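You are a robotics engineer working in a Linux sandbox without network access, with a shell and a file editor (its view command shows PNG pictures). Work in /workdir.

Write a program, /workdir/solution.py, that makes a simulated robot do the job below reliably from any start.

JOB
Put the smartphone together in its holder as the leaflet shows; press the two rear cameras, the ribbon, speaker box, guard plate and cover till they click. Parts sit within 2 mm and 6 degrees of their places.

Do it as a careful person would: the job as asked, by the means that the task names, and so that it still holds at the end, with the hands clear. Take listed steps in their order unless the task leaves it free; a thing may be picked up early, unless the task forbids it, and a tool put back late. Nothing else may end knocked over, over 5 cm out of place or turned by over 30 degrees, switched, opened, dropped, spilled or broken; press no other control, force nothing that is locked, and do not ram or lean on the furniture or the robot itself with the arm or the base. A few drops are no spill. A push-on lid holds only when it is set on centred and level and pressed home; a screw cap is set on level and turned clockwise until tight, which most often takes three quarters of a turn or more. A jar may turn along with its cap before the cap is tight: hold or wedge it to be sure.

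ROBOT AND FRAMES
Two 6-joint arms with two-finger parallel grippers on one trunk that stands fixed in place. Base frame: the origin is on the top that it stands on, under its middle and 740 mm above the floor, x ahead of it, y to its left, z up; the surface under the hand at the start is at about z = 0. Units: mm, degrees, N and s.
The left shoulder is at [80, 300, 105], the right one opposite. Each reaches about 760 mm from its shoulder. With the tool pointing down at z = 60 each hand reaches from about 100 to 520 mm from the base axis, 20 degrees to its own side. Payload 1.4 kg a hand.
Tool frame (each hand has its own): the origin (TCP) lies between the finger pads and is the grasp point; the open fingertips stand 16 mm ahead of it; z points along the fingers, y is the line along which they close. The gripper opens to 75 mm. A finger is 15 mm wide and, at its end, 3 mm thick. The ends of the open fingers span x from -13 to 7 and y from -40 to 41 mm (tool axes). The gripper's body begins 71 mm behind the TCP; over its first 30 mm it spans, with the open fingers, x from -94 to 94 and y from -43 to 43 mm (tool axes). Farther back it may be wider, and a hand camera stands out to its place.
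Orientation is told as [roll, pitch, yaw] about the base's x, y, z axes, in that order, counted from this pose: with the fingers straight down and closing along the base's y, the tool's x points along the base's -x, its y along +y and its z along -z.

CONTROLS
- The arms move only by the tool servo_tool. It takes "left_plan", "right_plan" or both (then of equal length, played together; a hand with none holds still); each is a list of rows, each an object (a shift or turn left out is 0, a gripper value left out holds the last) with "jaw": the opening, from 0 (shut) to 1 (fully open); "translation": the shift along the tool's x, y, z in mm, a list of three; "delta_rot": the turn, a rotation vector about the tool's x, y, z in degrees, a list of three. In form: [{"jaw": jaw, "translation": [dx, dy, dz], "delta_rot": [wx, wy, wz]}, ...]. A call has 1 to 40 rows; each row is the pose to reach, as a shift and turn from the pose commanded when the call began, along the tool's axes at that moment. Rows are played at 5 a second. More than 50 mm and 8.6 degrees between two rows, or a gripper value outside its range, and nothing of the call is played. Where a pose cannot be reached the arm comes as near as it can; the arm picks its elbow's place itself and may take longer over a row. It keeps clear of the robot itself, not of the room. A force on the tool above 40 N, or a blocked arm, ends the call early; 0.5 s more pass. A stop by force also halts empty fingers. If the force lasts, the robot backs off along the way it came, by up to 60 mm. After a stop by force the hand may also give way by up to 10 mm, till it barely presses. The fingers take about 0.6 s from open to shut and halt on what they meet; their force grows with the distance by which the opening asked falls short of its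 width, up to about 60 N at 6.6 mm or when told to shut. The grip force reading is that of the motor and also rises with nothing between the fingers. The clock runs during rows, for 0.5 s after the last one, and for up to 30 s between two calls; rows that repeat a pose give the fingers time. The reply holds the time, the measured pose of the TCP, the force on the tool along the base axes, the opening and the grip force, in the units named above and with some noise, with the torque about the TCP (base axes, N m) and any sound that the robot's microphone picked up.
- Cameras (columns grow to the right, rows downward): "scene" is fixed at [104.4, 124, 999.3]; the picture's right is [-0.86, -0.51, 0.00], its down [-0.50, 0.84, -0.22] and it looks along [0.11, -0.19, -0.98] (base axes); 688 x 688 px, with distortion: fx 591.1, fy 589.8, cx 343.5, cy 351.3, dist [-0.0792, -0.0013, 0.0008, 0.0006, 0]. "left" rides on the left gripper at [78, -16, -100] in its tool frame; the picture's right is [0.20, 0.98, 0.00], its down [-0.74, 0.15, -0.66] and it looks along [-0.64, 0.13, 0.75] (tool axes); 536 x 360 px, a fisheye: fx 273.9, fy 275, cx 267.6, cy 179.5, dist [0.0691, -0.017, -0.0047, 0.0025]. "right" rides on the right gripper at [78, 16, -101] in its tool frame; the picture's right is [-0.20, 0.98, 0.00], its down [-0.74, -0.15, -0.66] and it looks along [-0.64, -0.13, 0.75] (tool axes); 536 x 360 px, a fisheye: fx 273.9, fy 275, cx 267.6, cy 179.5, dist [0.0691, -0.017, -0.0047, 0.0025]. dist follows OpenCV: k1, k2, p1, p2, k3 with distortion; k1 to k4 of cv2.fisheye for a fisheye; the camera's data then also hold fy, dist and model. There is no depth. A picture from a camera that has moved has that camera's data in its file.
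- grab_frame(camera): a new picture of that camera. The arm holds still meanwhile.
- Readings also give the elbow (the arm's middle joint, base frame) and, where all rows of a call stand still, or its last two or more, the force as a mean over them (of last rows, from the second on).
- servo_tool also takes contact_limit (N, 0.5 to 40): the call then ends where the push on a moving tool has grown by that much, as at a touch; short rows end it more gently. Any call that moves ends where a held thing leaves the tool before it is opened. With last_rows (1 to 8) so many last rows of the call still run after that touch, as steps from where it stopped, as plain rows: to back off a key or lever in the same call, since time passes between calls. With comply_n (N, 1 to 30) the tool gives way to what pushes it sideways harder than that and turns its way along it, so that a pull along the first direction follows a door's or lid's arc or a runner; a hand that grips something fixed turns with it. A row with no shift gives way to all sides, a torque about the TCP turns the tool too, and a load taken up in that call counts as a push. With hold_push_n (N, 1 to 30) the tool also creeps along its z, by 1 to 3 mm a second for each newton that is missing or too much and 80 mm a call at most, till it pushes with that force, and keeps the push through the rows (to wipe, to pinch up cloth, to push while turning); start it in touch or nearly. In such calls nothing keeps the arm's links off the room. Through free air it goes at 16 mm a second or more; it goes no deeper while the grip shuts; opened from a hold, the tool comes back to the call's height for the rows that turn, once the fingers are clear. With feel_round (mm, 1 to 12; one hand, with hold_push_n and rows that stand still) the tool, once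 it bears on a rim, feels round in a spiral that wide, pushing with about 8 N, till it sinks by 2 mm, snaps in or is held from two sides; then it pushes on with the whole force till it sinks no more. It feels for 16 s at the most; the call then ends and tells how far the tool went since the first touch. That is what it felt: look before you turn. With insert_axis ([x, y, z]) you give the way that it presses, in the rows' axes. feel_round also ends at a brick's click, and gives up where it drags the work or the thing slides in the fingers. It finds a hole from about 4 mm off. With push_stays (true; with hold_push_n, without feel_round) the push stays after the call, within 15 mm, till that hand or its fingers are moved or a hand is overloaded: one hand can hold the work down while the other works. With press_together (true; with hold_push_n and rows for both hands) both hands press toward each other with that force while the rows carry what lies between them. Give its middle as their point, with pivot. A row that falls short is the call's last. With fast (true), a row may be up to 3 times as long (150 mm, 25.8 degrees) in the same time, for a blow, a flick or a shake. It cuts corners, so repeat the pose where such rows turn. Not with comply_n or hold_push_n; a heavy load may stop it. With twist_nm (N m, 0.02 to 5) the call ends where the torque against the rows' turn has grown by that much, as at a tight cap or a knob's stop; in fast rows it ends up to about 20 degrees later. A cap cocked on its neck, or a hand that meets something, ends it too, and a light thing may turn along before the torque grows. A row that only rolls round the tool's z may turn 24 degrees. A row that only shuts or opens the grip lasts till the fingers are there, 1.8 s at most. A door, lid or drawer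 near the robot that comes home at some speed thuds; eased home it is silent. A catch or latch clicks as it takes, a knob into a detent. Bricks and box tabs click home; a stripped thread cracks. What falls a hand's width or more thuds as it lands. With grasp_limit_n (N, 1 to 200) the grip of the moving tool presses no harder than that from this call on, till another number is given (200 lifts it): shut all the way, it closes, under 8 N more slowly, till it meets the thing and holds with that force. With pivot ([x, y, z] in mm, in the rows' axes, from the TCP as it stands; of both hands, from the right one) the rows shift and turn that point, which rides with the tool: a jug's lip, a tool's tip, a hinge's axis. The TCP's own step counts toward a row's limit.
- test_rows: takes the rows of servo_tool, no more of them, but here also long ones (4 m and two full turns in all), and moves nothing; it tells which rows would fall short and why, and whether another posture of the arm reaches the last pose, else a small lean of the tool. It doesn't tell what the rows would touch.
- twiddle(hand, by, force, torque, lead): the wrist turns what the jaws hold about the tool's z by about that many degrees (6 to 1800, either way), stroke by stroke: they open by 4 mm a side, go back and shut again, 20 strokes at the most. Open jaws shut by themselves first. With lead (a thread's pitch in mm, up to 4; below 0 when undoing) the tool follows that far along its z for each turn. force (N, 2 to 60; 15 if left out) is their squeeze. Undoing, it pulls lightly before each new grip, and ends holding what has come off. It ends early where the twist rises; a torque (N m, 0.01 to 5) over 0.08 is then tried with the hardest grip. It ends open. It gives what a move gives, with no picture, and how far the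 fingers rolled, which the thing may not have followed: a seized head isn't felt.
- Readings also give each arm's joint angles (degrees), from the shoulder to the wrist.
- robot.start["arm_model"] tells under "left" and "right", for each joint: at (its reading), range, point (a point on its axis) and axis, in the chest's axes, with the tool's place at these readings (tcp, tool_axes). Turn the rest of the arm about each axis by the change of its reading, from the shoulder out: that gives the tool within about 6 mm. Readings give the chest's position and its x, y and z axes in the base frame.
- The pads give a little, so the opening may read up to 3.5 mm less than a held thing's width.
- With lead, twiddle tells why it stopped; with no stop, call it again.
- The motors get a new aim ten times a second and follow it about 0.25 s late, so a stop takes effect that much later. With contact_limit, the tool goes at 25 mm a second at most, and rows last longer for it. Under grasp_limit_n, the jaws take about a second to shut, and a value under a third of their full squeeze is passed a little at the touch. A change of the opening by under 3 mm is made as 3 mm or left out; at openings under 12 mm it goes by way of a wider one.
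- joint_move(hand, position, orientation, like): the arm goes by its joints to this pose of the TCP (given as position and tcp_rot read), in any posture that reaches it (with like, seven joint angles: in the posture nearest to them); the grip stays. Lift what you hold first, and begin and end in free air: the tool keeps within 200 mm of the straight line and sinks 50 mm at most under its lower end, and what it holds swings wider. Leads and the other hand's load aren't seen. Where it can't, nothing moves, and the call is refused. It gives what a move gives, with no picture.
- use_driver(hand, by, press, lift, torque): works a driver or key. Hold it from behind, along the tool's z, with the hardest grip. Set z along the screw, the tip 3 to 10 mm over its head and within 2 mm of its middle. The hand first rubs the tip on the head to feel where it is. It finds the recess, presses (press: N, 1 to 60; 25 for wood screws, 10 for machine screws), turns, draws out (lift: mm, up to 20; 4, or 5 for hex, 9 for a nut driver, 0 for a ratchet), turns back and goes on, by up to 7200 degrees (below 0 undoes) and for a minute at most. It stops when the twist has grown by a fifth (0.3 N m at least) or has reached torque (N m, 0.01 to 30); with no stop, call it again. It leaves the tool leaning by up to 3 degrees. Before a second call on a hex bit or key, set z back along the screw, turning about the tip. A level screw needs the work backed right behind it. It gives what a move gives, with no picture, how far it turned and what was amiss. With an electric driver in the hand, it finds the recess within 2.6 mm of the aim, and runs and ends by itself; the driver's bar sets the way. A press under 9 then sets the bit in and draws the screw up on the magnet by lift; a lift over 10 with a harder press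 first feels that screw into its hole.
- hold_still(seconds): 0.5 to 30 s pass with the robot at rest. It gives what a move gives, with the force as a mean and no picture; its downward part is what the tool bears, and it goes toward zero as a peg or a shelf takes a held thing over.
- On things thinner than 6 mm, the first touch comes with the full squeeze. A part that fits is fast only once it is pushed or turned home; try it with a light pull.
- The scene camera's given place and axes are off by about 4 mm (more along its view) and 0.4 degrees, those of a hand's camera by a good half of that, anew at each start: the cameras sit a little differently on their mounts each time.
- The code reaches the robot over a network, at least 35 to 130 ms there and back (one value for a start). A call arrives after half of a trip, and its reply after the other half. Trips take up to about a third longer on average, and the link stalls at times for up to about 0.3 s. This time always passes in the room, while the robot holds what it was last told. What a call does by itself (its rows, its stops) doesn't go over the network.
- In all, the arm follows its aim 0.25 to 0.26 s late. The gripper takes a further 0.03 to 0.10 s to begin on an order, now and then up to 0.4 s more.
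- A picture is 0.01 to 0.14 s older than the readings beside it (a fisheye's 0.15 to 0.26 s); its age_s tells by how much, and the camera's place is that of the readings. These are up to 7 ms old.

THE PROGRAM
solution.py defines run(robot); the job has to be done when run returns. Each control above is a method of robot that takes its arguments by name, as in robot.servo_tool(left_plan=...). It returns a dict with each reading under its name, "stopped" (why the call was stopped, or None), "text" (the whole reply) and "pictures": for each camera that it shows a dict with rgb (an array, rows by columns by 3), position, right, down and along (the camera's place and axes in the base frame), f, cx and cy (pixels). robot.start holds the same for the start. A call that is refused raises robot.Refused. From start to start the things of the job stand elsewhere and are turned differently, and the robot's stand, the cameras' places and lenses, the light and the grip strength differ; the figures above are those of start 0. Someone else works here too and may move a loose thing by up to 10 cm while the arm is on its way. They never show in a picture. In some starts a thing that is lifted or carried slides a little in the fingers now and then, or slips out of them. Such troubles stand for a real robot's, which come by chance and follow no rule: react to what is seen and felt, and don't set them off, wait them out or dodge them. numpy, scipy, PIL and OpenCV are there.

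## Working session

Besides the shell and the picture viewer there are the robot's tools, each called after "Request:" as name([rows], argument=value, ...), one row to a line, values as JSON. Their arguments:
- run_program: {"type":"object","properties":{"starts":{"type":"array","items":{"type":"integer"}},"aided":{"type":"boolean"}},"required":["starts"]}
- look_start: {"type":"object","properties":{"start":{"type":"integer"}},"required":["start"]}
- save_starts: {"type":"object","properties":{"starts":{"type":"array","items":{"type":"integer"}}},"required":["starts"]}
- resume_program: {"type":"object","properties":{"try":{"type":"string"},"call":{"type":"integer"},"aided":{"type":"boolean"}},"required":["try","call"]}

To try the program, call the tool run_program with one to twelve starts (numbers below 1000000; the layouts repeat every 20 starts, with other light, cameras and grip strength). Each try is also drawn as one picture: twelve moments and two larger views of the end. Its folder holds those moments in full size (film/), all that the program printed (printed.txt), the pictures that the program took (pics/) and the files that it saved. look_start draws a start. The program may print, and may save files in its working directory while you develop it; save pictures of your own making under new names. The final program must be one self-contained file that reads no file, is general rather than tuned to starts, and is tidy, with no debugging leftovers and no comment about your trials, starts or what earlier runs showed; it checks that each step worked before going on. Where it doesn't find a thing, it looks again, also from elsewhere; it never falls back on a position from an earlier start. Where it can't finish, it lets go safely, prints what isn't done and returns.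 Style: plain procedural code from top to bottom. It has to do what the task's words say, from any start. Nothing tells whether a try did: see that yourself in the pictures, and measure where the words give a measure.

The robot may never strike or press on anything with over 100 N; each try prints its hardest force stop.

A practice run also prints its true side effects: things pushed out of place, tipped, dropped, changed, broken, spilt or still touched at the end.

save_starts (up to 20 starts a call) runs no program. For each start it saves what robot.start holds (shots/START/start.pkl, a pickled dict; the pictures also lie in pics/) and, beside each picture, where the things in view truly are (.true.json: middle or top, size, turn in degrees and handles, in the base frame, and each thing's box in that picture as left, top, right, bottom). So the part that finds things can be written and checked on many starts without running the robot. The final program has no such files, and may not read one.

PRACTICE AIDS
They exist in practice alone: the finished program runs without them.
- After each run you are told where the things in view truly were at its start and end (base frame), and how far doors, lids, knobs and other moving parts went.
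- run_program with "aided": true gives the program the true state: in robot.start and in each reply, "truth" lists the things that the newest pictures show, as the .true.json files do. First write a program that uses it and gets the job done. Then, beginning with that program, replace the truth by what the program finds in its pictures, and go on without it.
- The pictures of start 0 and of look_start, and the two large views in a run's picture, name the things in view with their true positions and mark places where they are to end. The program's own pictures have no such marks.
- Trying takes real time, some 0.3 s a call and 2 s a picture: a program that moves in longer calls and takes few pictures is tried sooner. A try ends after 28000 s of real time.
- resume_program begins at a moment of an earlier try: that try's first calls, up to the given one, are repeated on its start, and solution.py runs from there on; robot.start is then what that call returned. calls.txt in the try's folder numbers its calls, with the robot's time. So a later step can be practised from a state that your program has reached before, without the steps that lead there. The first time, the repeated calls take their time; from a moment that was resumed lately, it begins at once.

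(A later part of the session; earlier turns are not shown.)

View /tmp/m6.png

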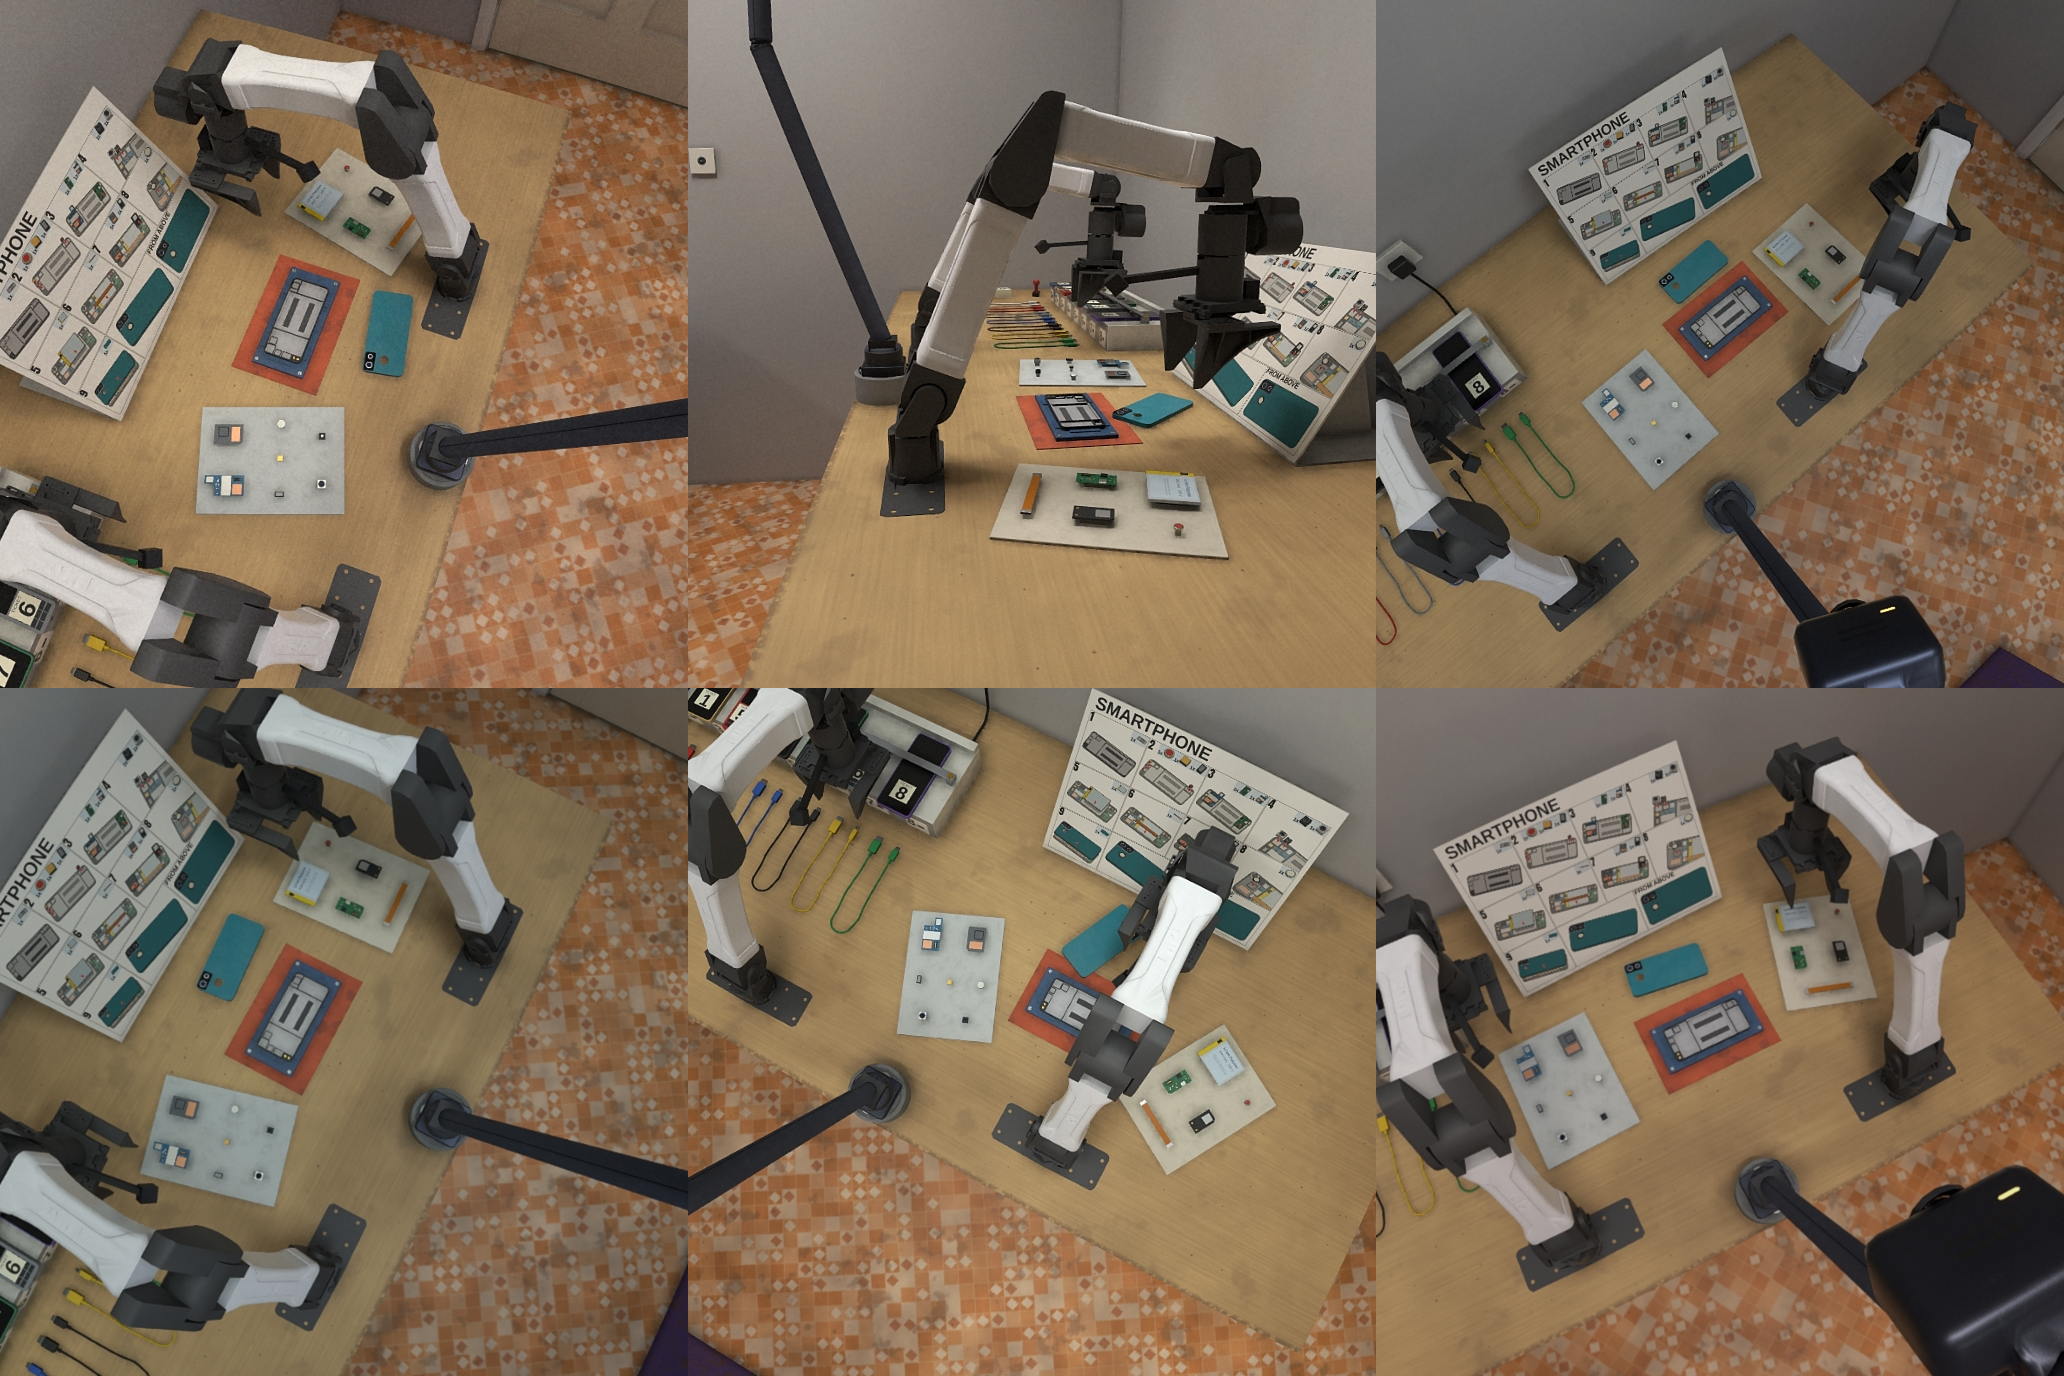

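View /tmp/m12.png

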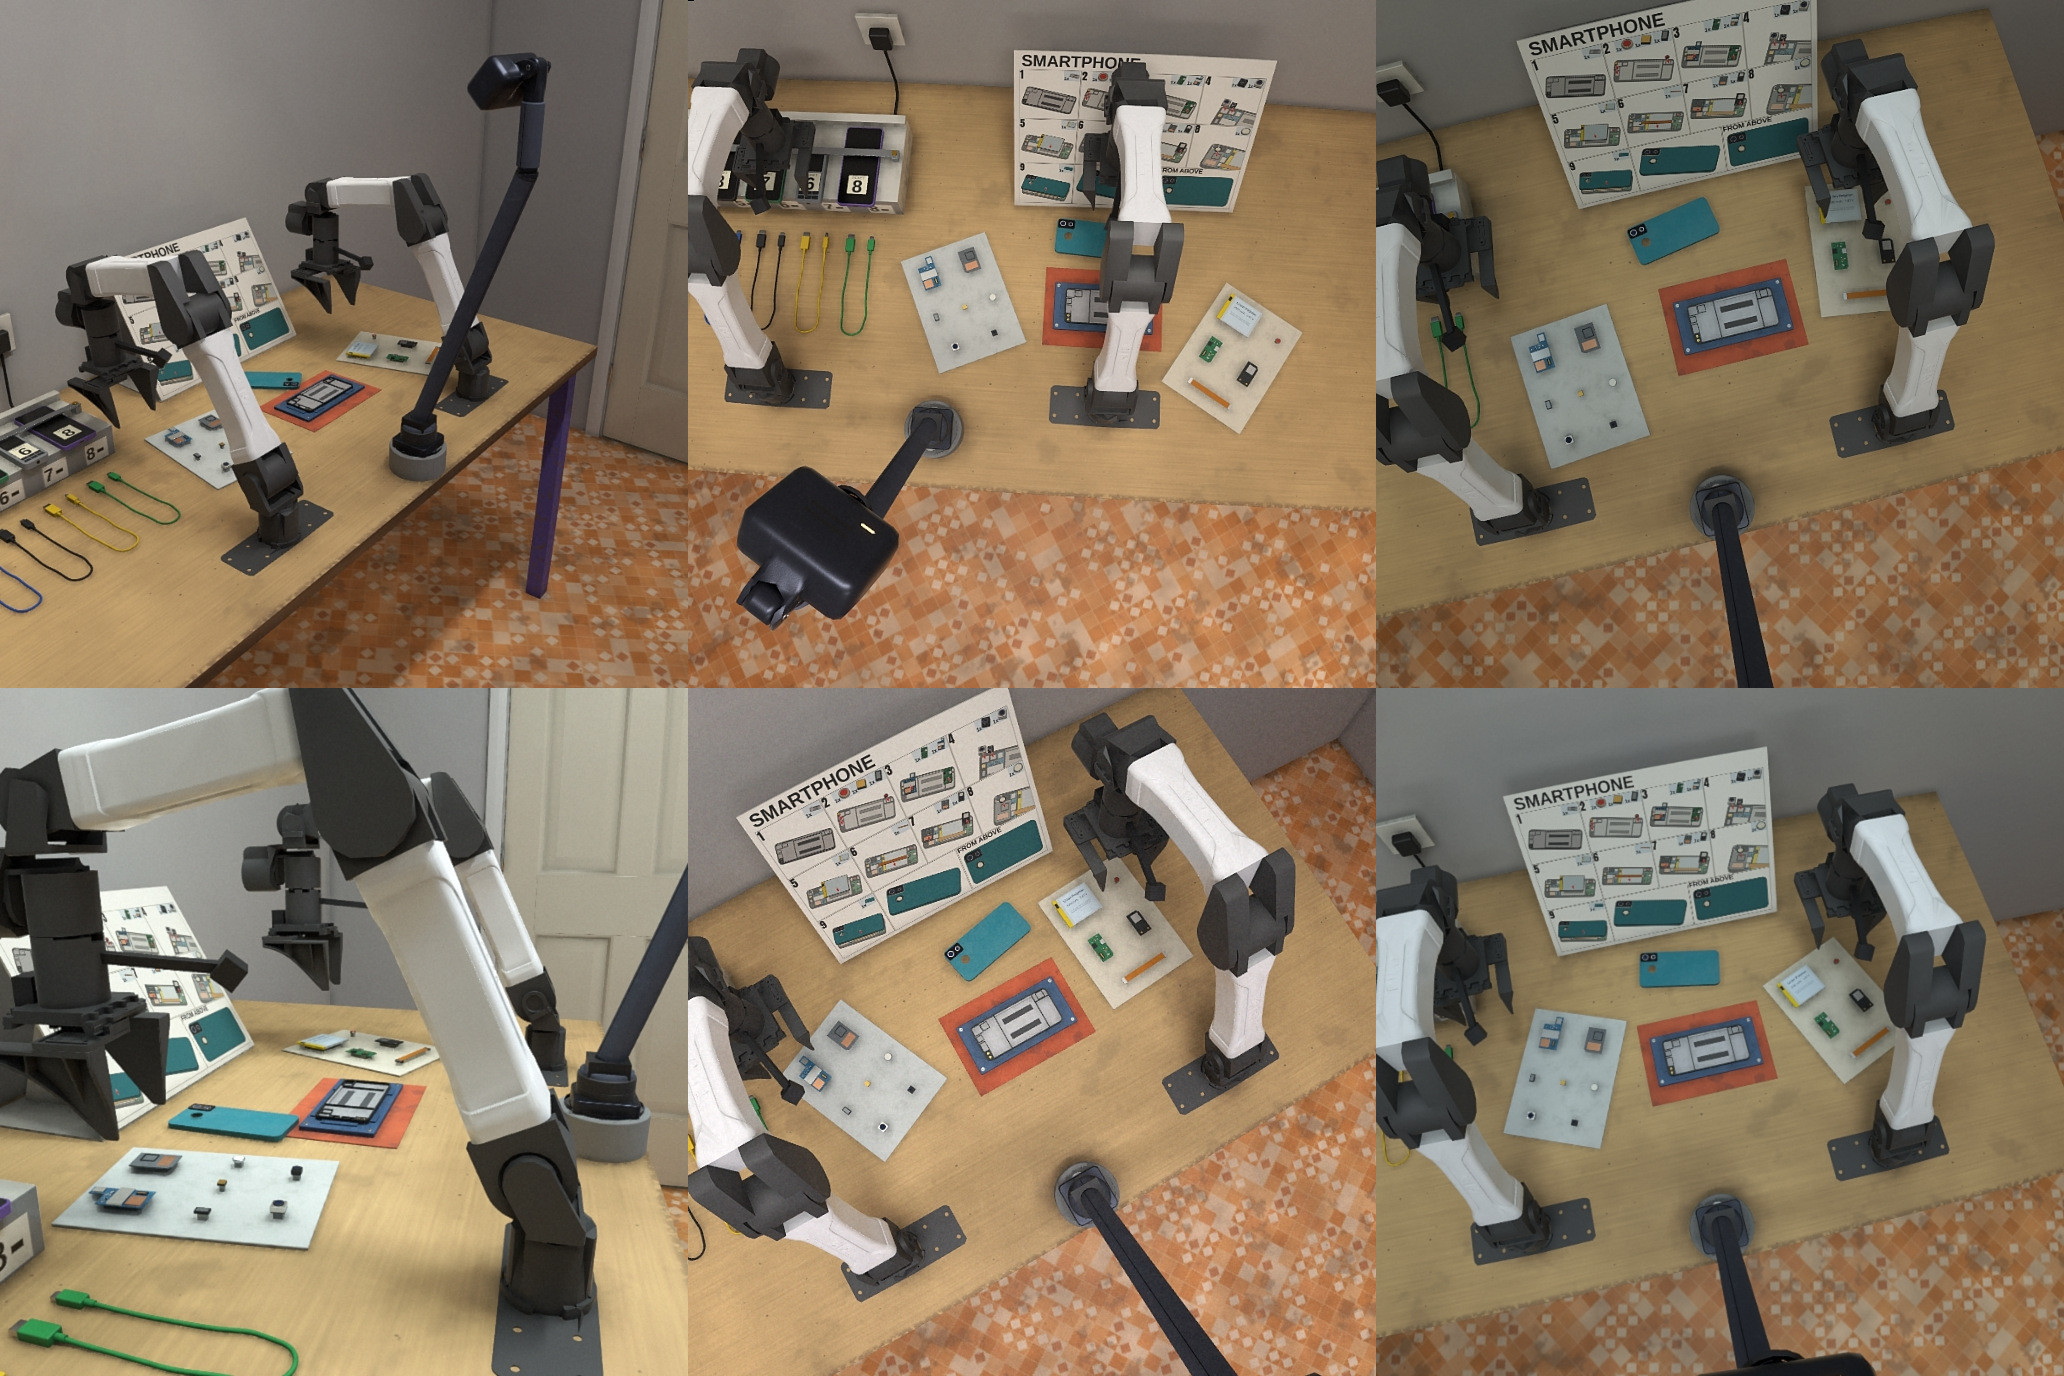

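```bash
cd /workdir; cat > /tmp/a.py <<'E'
import json,pickle,numpy as np
names=set()
for i in range(20):
    T={}
    for c in ('scene','left','right'):
        for t in json.load(open(f'shots/{i}/pics/000_{c}.true.json'))['things']: T[t['name']]=t
    names|=set(T)
    def g(n):
        return f"{n[:8]} {T[n]['centre'][0]:.0f},{T[n]['centre'][1]:.0f} y{T[n]['yaw']:.0f} t{T[n]['tilt']}" if n in T else n[:8]+' ?'
    print(i,' | '.join(g(n) for n in ('selfie camera','motherboard','large camera','coin motor','link ribbon','rear cover')))
print(names)
E
python3 /tmp/a.py
```

```text
0 selfie c 287,183 y-92 t0 | motherbo 375,221 y-92 t0 | large ca 224,225 y-92 t0 | coin mot 391,-366 y-90 t0 | link rib 236,-315 y-90 t0 | rear cov 433,-97 y99 t0
1 selfie c 303,206 y-92 t0 | motherbo 390,245 y-92 t0 | large ca 239,249 y-92 t0 | coin mot 381,-345 y-88 t0 | link rib 224,-299 y-88 t0 | rear cov 462,-71 y100 t0
2 selfie c 261,310 y-107 t0 | motherbo 355,326 y-107 t0 | large ca 210,368 y-107 t0 | coin mot 343,-239 y-85 t0 | link rib 184,-201 y-85 t0 | rear cov 394,46 y-79 t2
3 selfie c 210,96 y-60 t0 | motherbo 264,176 y-60 t0 | large ca 134,98 y-60 t0 | coin mot 336,-480 y-100 t0 | link rib 193,-402 y-100 t0 | rear cov 418,-168 y84 t0
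4 selfie c 290,289 y-83 t0 | motherbo 369,342 y-83 t0 | large ca 220,320 y-83 t0 | coin mot 350,-228 y-73 t0 | link rib 187,-225 y-73 t0 | rear cov 445,-10 y-176 t0
5 selfie c ? | motherbo 352,-10 y-110 t0 | large ca 209,40 y-110 t0 | coin mot 229,-583 y-110 t0 | link rib 100,-482 y-110 t0 | rear cov 381,-254 y-24 t1
6 selfie c 233,86 y-70 t0 | motherbo 300,155 y-70 t0 | large ca 159,101 y-70 t0 | coin mot 315,-452 y-105 t0 | link rib 178,-363 y-105 t0 | rear cov 142,-173 y-79 t0
7 selfie c 343,96 y-98 t0 | motherbo 434,126 y-98 t0 | large ca 284,145 y-98 t0 | coin mot 323,-480 y-107 t0 | link rib 191,-384 y-107 t0 | rear cov 427,-131 y39 t1
8 selfie c ? | motherbo 303,54 y-89 t0 | large ca 152,50 y-89 t0 | coin mot ? | link rib 175,-475 y-87 t0 | rear cov 415,-255 y-88 t0
9 selfie c 290,194 y-75 t0 | motherbo 363,257 y-75 t0 | large ca 217,217 y-75 t0 | coin mot 389,-344 y-87 t0 | link rib 231,-301 y-87 t0 | rear cov 441,-83 y-85 t0
10 selfie c 229,-8 y-67 t0 | motherbo 292,64 y-67 t0 | large ca 153,4 y-67 t0 | coin mot 286,-565 y-121 t0 | link rib 179,-442 y-121 t0 | rear cov 427,-212 y156 t1
11 selfie c 293,221 y-88 t0 | motherbo 378,266 y-88 t0 | large ca 227,258 y-88 t0 | coin mot 398,-371 y-107 t0 | link rib 266,-275 y-107 t0 | rear cov 436,-27 y-97 t0
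12 selfie c 311,173 y-98 t0 | motherbo 402,203 y-98 t0 | large ca 252,222 y-98 t0 | coin mot 378,-395 y-73 t0 | link rib 215,-392 y-73 t0 | rear cov 432,-79 y34 t1
13 selfie c ? | motherbo 290,39 y-66 t0 | large ca 152,-23 y-66 t0 | coin mot 199,-614 y-121 t0 | link rib 94,-488 y-121 t0 | rear cov 378,-268 y-93 t0
14 selfie c 227,180 y-84 t0 | motherbo 308,231 y-84 t0 | large ca 158,214 y-84 t0 | coin mot 421,-392 y-98 t0 | link rib 275,-319 y-98 t0 | rear cov 459,-27 y-79 t0
15 selfie c 358,218 y-83 t0 | motherbo 439,270 y-83 t0 | large ca 289,251 y-83 t0 | coin mot 383,-378 y-112 t0 | link rib 258,-272 y-112 t0 | rear cov 419,52 y177 t1
16 selfie c 328,222 y-66 t0 | motherbo 389,296 y-66 t0 | large ca 252,231 y-66 t0 | coin mot 430,-317 y-86 t0 | link rib 272,-277 y-86 t0 | rear cov 446,-69 y-78 t0
17 selfie c 291,211 y-112 t0 | motherbo 386,219 y-112 t0 | large ca 245,272 y-112 t0 | coin mot 405,-310 y-66 t0 | link rib 242,-324 y-66 t0 | rear cov 459,-27 y-101 t0
18 selfie c 241,295 y-79 t0 | motherbo 317,353 y-79 t0 | large ca 169,322 y-79 t0 | coin mot 324,-226 y-82 t0 | link rib 163,-196 y-82 t0 | rear cov 146,89 y130 t0
19 selfie c 192,13 y-59 t0 | motherbo 244,94 y-59 t0 | large ca 116,13 y-59 t0 | coin mot 405,-504 y-80 t0 | link rib 244,-479 y-80 t0 | rear cov 448,-240 y-92 t0
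{'black slim plug', 'green slim plug', 'coin motor', 'socket board', 'large parts rest', 'pouch battery', 'rear cover', 'yellow round plug', 'finger reader', 'black wide plug', 'small parts rest', 'motherboard', 'guard plate', 'large camera', 'selfie camera', 'small camera', 'speaker box', 'yellow wide plug', 'smartphone leaflet', 'green wide plug', 'ear speaker', 'link ribbon'}
```

Request:
look_start(start=11)

```text
time_s: 0.0
left_position: [397.7, 294.8, 126.7]
left_tcp_rot: [-0.5, 0.7, 0.2]
left_contact_force: [-0.8, 0.2, -0.3]
left_torque: [-0.05, -0.02, 0.03]
left_finger_gap: 75.0
left_finger_force: 0.1
left_joint angles: [0.5, 25.4, 0.0, 73.1, 82.1, 89.4, 0.7]
left_elbow: [193.0, 298.8, 343.0]
right_position: [398.1, -294.9, 122.2]
right_tcp_rot: [0.6, 1.1, -0.3]
right_contact_force: [0.4, 0.8, -0.2]
right_torque: [0.02, 0.02, -0.02]
right_finger_gap: 75.0
right_finger_force: 0.0
right_joint angles: [0.5, 25.9, 0.0, 73.5, 81.7, 89.4, 0.8]
right_elbow: [195.1, -299.0, 342.0]
chest position: [-0.1, 0.1, 105.1]
chest axes: [[1.0, 0.0, 0.0], [0.0, 1.0, 0.0], [0.0, 0.0, 1.0]]
pictures: runs/002_start11/pics/000_scene.png, runs/002_start11/pics/000_right.png, runs/002_start11/pics/000_left.png
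```

View /tmp/m18.png

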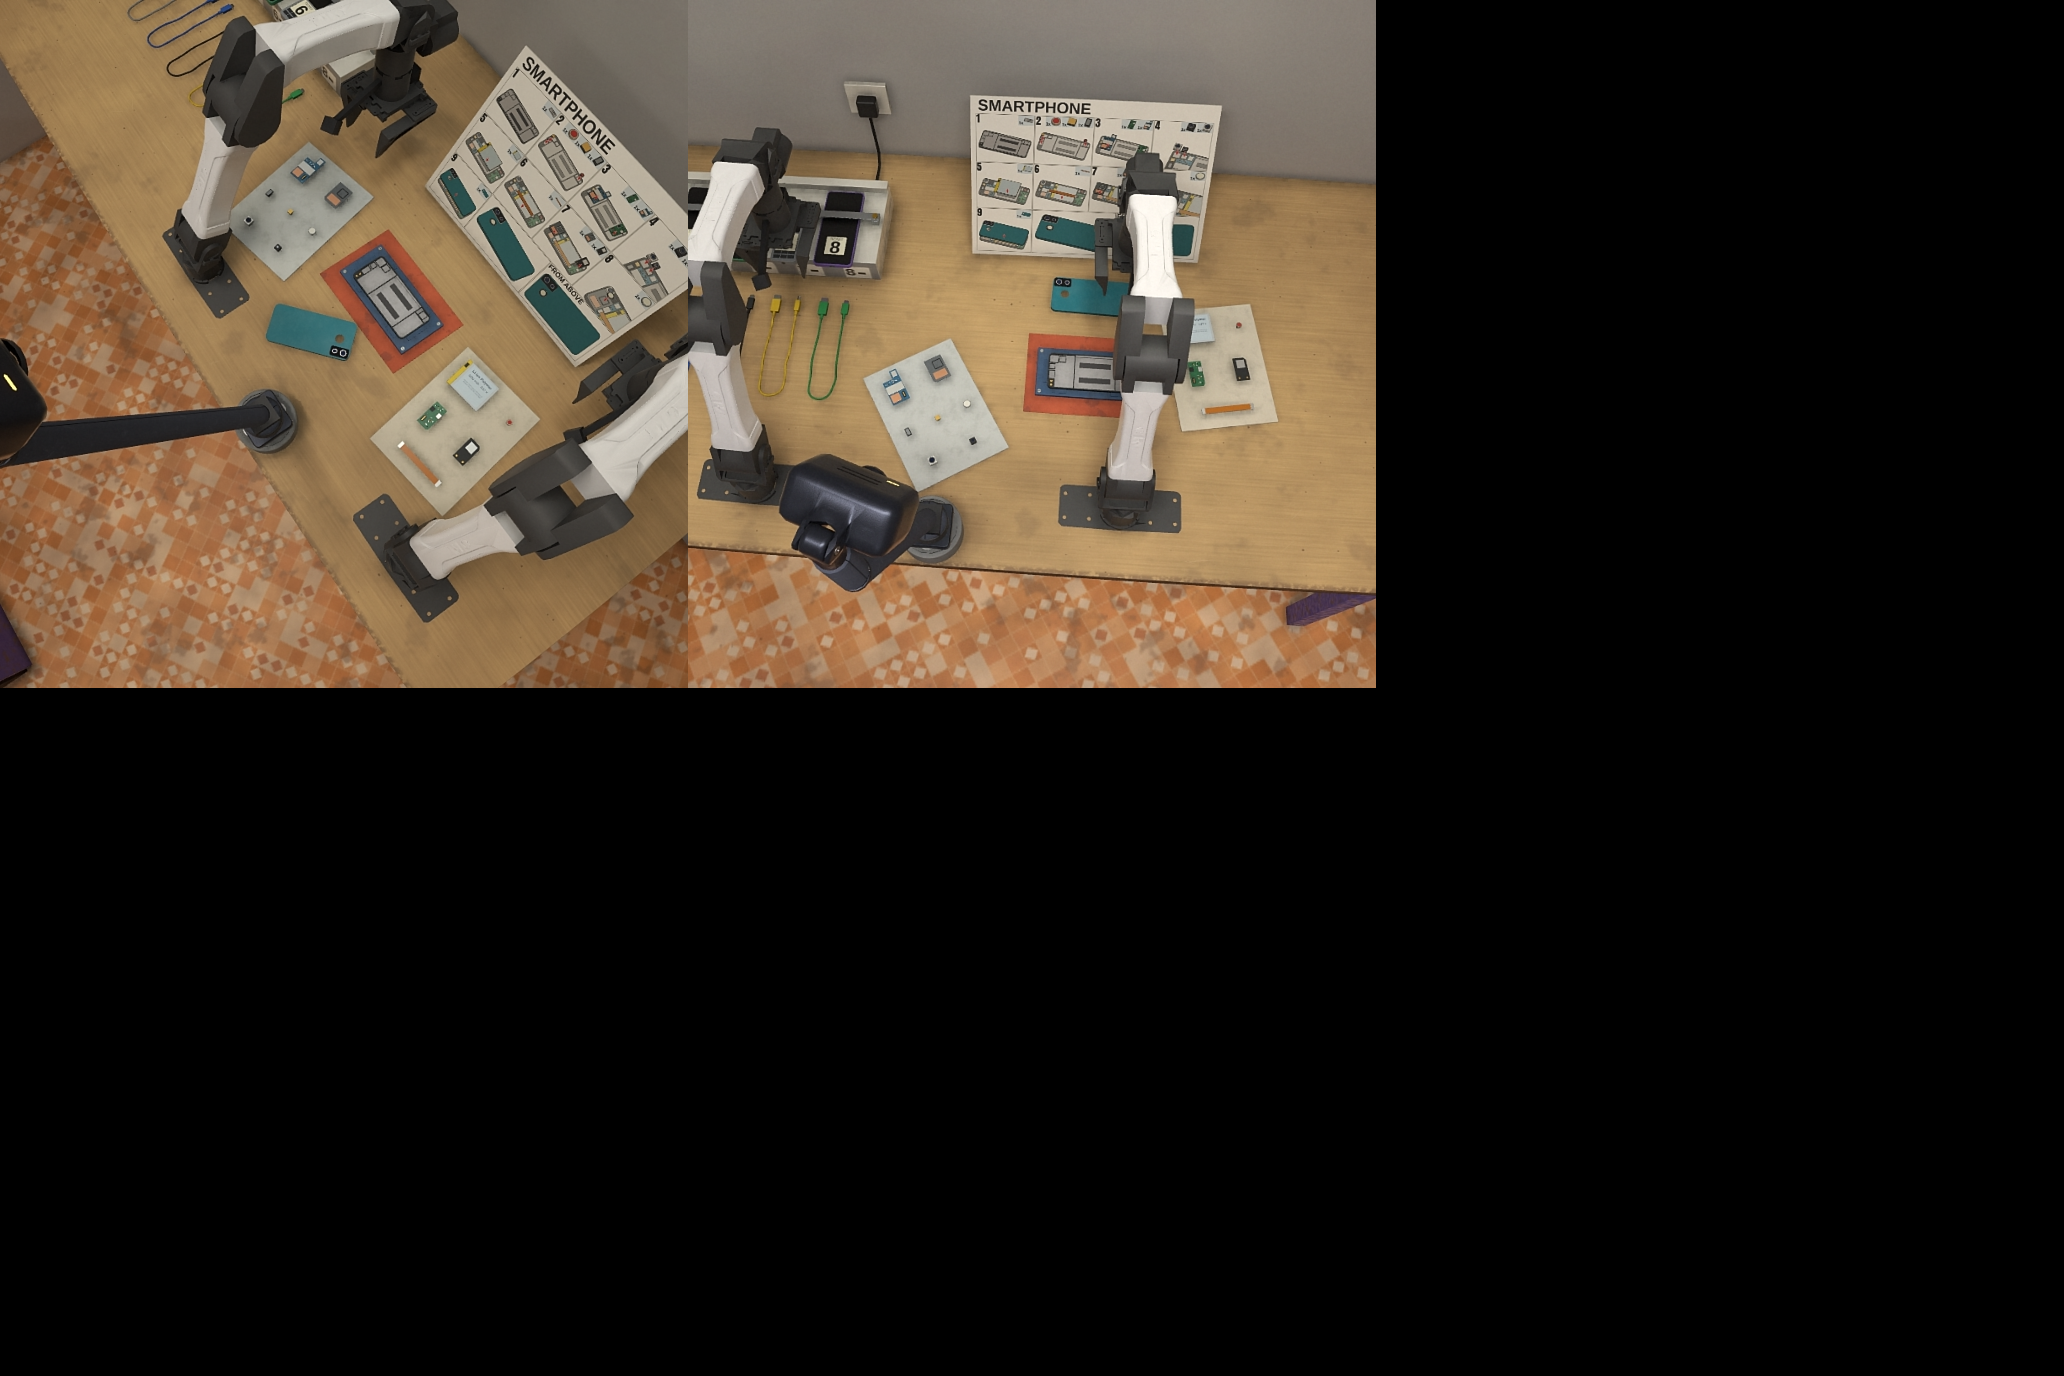

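View /workdir/runs/002_start11/pics/000_scene.png

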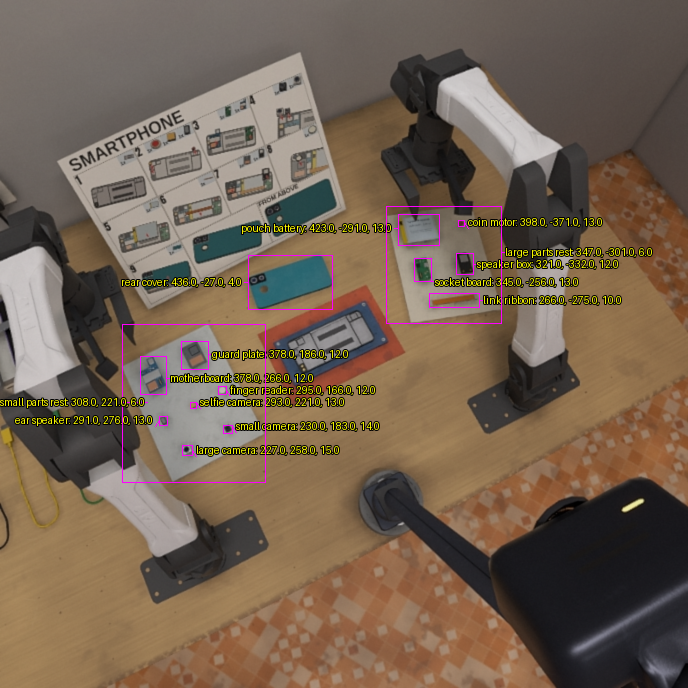

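```bash
cd /workdir; python3 -c "
from PIL import Image
im=Image.open('shots/11/pics/000_scene.png').crop((50,40,350,320)).resize((1500,1400),Image.LANCZOS); im.save('/tmp/v.png')"; ls -R runs | head -30
```

```text
runs:
002_start11

runs/002_start11:
pics

runs/002_start11/pics:
000_left.json
000_left.png
000_right.json
000_right.png
000_scene.json
000_scene.png
```

View /tmp/v.png

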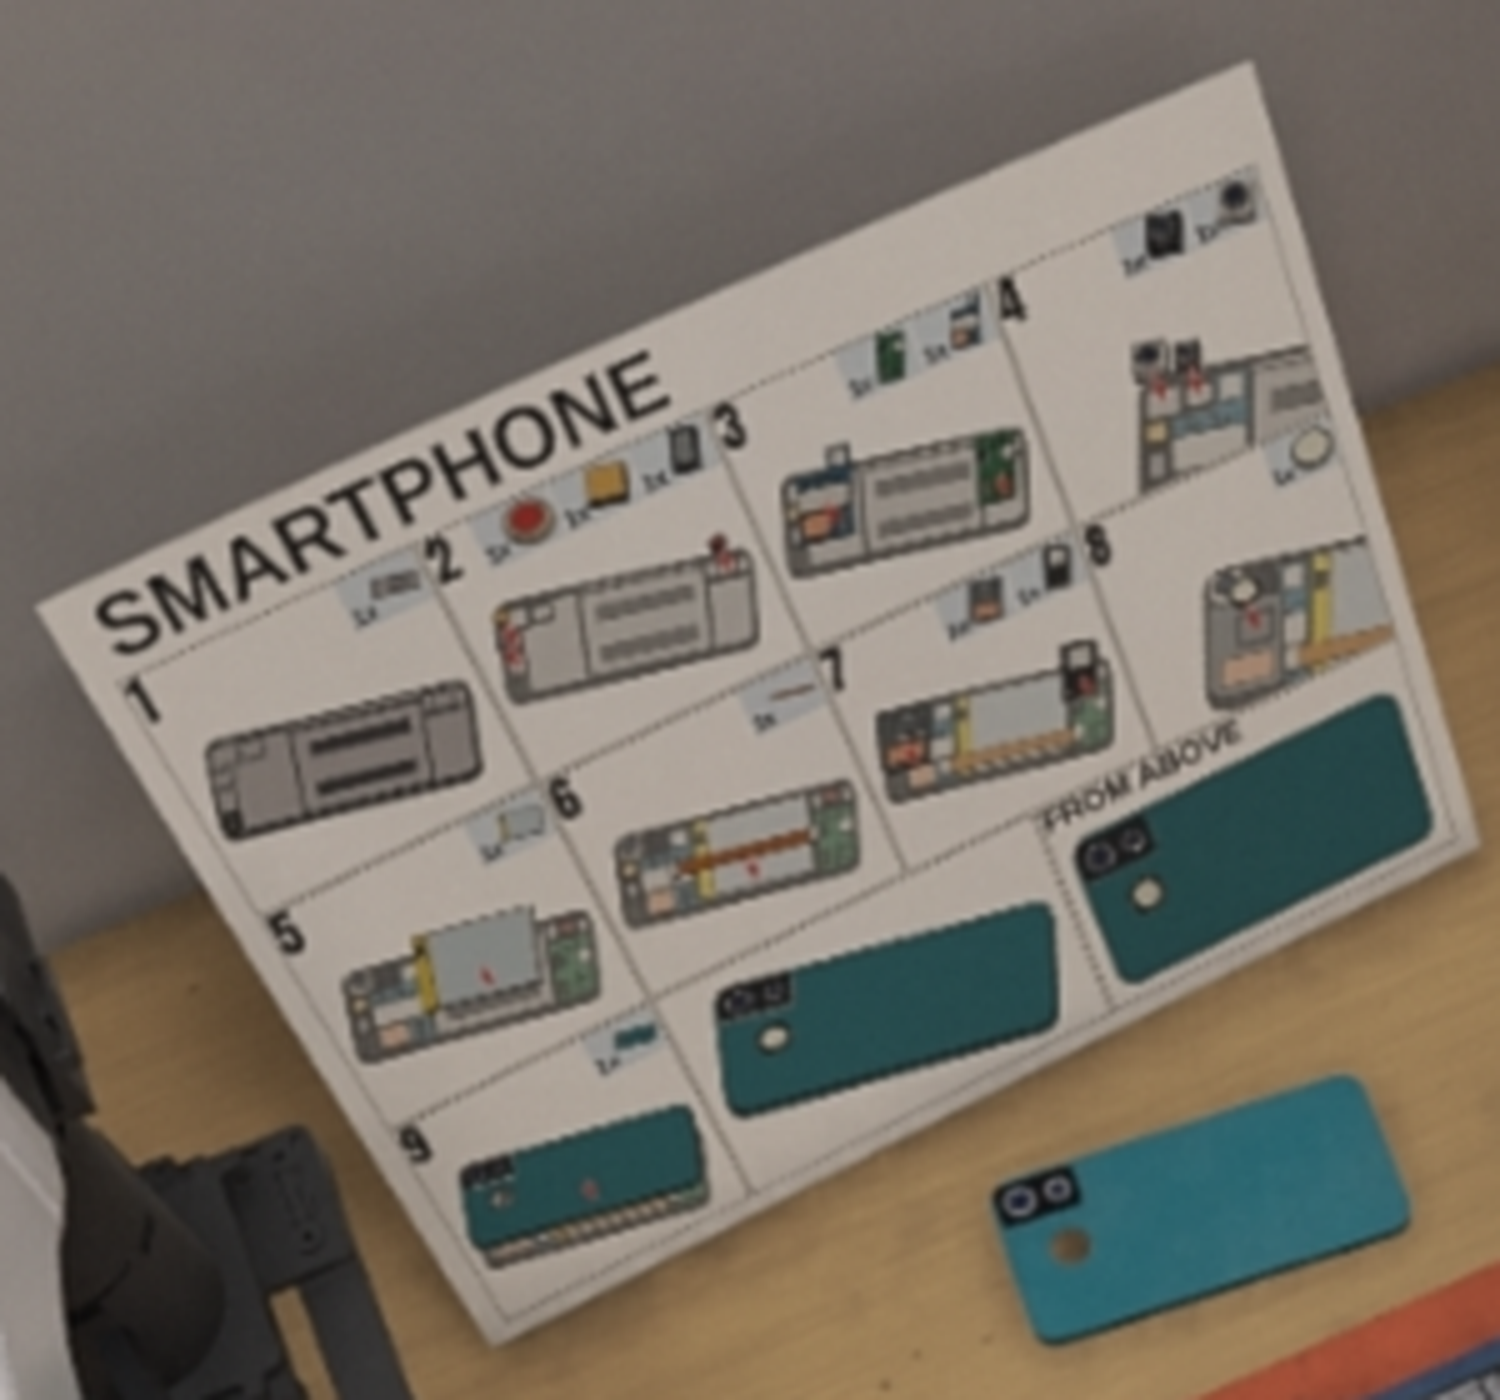

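```bash
mkdir -p /workdir/dev; cd /workdir; cat > dev/xlib.py <<'E'
import numpy as np, time, os, pickle
from scipy.spatial.transform import Rotation as Rot
R0=np.diag([-1.,1,-1])
def rpy(r): return Rot.from_euler('xyz',r,degrees=True).as_matrix()@R0
def meas(rep,h): return np.array(rep[h+'_position'],float), rpy(rep[h+'_tcp_rot'])
CMD={}; LAST={}; LOG=[]
def init(robot):
    LAST['r']=robot.start
    for h in ('left','right'): CMD[h]=meas(robot.start,h)
def log(tag,rep,h):
    LAST['r']=rep
    p,R=meas(rep,h)
    e=p-CMD[h][0]; er=Rot.from_matrix(R@CMD[h][1].T).as_rotvec(degrees=True)
    print(tag,h,'t',rep['time_s'],'pos',p,'rot',rep[h+'_tcp_rot'],'err',e.round(1),er.round(1),'F',rep[h+'_contact_force'],'gap',rep[h+'_finger_gap'],rep[h+'_finger_force'],'q',rep[h+'_joint angles'],rep['stopped'],list(rep.get('pictures',{})))
def goto(robot,h,p,R,jaw=None,step=30,hold=1,tag='',**kw):
    p=np.array(p,float); p0,Rc=CMD[h]
    d=Rc.T@(p-p0); w=Rot.from_matrix(Rc.T@R).as_rotvec(degrees=True)
    n=int(max(1,np.ceil(np.linalg.norm(d)/step),np.ceil(np.linalg.norm(w)/7)))
    rows=[{'translation':list(d*k/n),'delta_rot':list(w*k/n)} for k in list(range(1,n+1))+[n]*hold]
    if jaw is not None:
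        for r in rows: r['jaw']=jaw
    t=time.time()
    rep=robot.servo_tool(**{h+'_plan':rows},**kw)
    CMD[h]=(p,R); log(f'{tag} rt{time.time()-t:.1f}',rep,h)
    return rep
def snap(robot,c,tag=''):
    t=time.time()
    rep=robot.grab_frame(camera=c)
    print('snap',c,tag,f'rt{time.time()-t:.1f}',rep.get('time_s'))
    LOG.append((tag,c,rep,LAST['r'],dict(CMD)))
    return rep
def dump():
    pickle.dump(LOG,open('log.pkl','wb'))
E
cat > dev/e1.py <<'E'
def run(robot):
    print(os.getcwd(), os.listdir('.'), os.path.exists('/workdir/dev/xlib.py'), os.cpu_count())
    print([a for a in dir(robot) if not a.startswith('_')])
    init(robot)
    r=goto(robot,'right',[300,-330,160],rpy([0,0,0]))
    print(r['text']); print(r.keys())
    r=snap(robot,'right','rest'); print(r['text']); print(r.keys())
    goto(robot,'left',[330,230,130],rpy([0,0,0])); snap(robot,'left','rest')
    goto(robot,'left',[330,220,60],rpy([0,0,0])); snap(robot,'left','rest')
    goto(robot,'left',[300,0,100],rpy([0,0,0])); snap(robot,'left','holder')
    goto(robot,'left',[300,-40,50],rpy([0,0,0])); snap(robot,'left','holder')
    goto(robot,'left',[300,10,45],rpy([0,0,0])); snap(robot,'left','holder')
    goto(robot,'left',[300,10,45],rpy([0,0,0]),jaw=0,hold=4); snap(robot,'left','holder'); snap(robot,'scene')
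    goto(robot,'left',[300,10,100],rpy([0,0,0]),jaw=1,hold=4)
    goto(robot,'left',[300,280,130],rpy([0,0,0]))
    goto(robot,'right',[300,-100,130],rpy([0,0,0])); snap(robot,'right','holder')
    for y in (-100,0,100):
        for x,z in ((400,110),(440,190)):
            goto(robot,'right',[x,y,z],rpy([0,-15,0])); snap(robot,'right','leaflet')
    goto(robot,'right',[300,-300,160],rpy([0,0,0])); snap(robot,'scene')
    dump()
E
cat dev/xlib.py dev/e1.py > solution.py
```

```text
(no output)
```

Request:
run_program(starts=[11], aided=true)

```text
start 11: the program ran to its end; ended at 32 s after 33 calls; force stops 0; side effects: none; picture: runs/003_start11/film.png
truly, at the start (base frame, mm): ear speaker middle [291.0, 276.0, 13.0], turned -88.0 degrees; selfie camera middle [293.0, 221.0, 13.0], turned -88.0 degrees; coin motor middle [398.0, -371.0, 13.0], turned -107.0 degrees; motherboard middle [378.0, 266.0, 12.0], turned -88.0 degrees; socket board middle [345.0, -256.0, 13.0], turned -107.0 degrees; pouch battery middle [423.0, -291.0, 13.0], turned -107.0 degrees; finger reader middle [295.0, 166.0, 12.0], turned -88.0 degrees; large camera middle [227.0, 258.0, 15.0], turned -88.0 degrees; small camera middle [230.0, 183.0, 14.0], turned -88.0 degrees; link ribbon middle [266.0, -275.0, 10.0], turned -107.0 degrees; speaker box middle [321.0, -332.0, 12.0], turned -107.0 degrees; guard plate middle [378.0, 186.0, 12.0], turned -88.0 degrees; rear cover middle [436.0, -27.0, 4.0], turned -97.0 degrees; large parts rest middle [347.0, -301.0, 6.0], turned -107.0 degrees; green slim plug middle [395.0, 406.0, 4.0], turned -90.0 degrees; small parts rest middle [308.0, 221.0, 6.0], turned -88.0 degrees
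truly, at the end (base frame, mm): ear speaker middle [291.0, 276.0, 13.0], turned -88.0 degrees; selfie camera middle [293.0, 221.0, 13.0], turned -88.0 degrees; coin motor middle [398.0, -371.0, 13.0], turned -107.0 degrees; motherboard middle [378.0, 266.0, 12.0], turned -88.0 degrees; socket board middle [345.0, -256.0, 13.0], turned -107.0 degrees; pouch battery middle [423.0, -291.0, 13.0], turned -107.0 degrees; finger reader middle [295.0, 166.0, 12.0], turned -88.0 degrees; large camera middle [227.0, 258.0, 15.0], turned -88.0 degrees; small camera middle [230.0, 183.0, 14.0], turned -88.0 degrees; link ribbon middle [266.0, -275.0, 10.0], turned -107.0 degrees; speaker box middle [321.0, -332.0, 12.0], turned -107.0 degrees; guard plate middle [378.0, 186.0, 12.0], turned -88.0 degrees; rear cover middle [437.0, -111.0, 4.0], turned -96.0 degrees; large parts rest middle [347.0, -301.0, 6.0], turned -107.0 degrees; small parts rest middle [308.0, 221.0, 6.0], turned -88.0 degrees; green dock lead middle [290.0, 425.0, 2.0]
0.8 -4.4] [0.7 1.  0.6] F [6.2, -6.9, 1.0] gap 75.0 0.0 q [45.6, 32.8, 0.0, 81.6, 66.8, 89.8, 46.1] None []
snap left holder rt0.6 None
 rt0.7 left t 11.9 pos [300.3   9.2  40.5] rot [0.6, 0.9, 0.4] err [ 0.3 -0.8 -4.5] [0.6 0.9 0.4] F [5.3, -5.5, 0.1] gap 0.0 39.3 q [45.5, 32.8, 0.0, 81.7, 66.6, 89.8, 46.0] None []
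snap left holder rt0.7 None
snap scene  rt0.9 None
 rt0.7 left t 13.8 pos [300.   10.4  91.1] rot [0.8, 1.2, 0.3] err [ 0.   0.4 -8.9] [0.8 1.2 0.3] F [0.3, 0.3, -2.7] gap 75.0 0.1 q [45.4, 31.8, 0.0, 71.7, 77.9, 89.7, 45.7] None []
 rt1.2 left t 16.6 pos [302.7 279.8 128.5] rot [0.3, 0.1, 0.6] err [ 2.7 -0.2 -1.5] [0.3 0.1 0.6] F [5.3, -1.1, 1.8] gap 75.0 0.1 q [4.1, 3.4, 0.0, 100.3, 76.4, 90.3, 4.7] None []
 rt1.0 right t 19.0 pos [ 294.1 -103.   132.3] rot [0.1, 0.7, 0.7] err [-5.9 -3.   2.3] [0.1 0.7 0.7] F [-6.1, -4.1, -3.0] gap 75.0 0.1 q [35.2, 15.7, 0.0, 85.2, 79.6, 89.5, 34.5] None []
snap right holder rt1.0 None
 rt0.6 right t 20.6 pos [391.6 -98.2 112.4] rot [0.3, -13.9, -0.2] err [-8.4  1.8  2.4] [ 0.3  1.1 -0.1] F [-6.1, -4.0, -3.1] gap 75.0 0.0 q [31.0, 22.9, 0.0, 79.0, 66.1, 96.9, 30.4] None []
snap right leaflet rt0.7 None
 rt0.5 right t 21.9 pos [438.  -94.1 187.2] rot [1.7, -17.4, -0.7] err [-2.   5.9 -2.8] [ 1.6 -2.4 -0.2] F [-5.2, -2.9, -3.9] gap 75.0 0.0 q [28.5, 35.8, 0.0, 42.0, 86.2, 96.9, 28.0] None []
snap right leaflet rt0.7 None
 rt0.7 right t 23.8 pos [392.5   0.9 110. ] rot [0.9, -15.4, 0.7] err [-7.5  0.9  0. ] [ 0.9 -0.4  0.9] F [-0.1, -1.1, 2.3] gap 75.0 0.2 q [42.0, 37.5, 0.0, 57.1, 73.1, 99.4, 40.2] None []
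snap right leaflet rt0.8 None
 rt0.4 right t 24.8 pos [418.4   5.8 148.7] rot [2.6, -17.4, -1.0] err [-21.6   5.8 -41.3] [ 2.5 -2.4 -0.3] F [-1.4, -0.1, 2.1] gap 75.0 0.0 q [40.4, 46.7, 0.0, 32.3, 86.1, 99.4, 39.8] None []
snap right leaflet rt1.0 None
 rt0.7 right t 26.8 pos [371.7  97.2  65. ] rot [0.9, -15.0, 0.4] err [-28.3  -2.8 -45. ] [0.9 0.  0.6] F [-7.5, -9.4, -3.0] gap 75.0 0.1 q [51.7, 59.5, 0.0, 28.0, 82.3, 101.1, 50.2] None []
snap right leaflet rt0.7 None
 rt0.4 right t 27.6 pos [377.8 101.7  75.3] rot [2.3, -16.2, -0.2] err [ -62.2    1.7 -114.7] [ 2.2 -1.2  0.4] F [-3.2, -5.2, 1.8] gap 75.0 0.1 q [51.5, 63.1, 0.0, 18.5, 86.4, 101.2, 50.3] None []
snap right leaflet rt0.7 None
 rt1.6 right t 31.5 pos [ 243.2 -301.2   30.5] rot [-0.3, -0.8, -0.5] err [ -56.8   -1.2 -129.5] [-0.3 -0.8 -0.5] F [5.6, 0.8, 0.5] gap 75.0 0.0 q [-0.1, -6.4, 0.0, 132.6, 53.0, 90.3, 0.4] None []
snap scene  rt1.3 None
```

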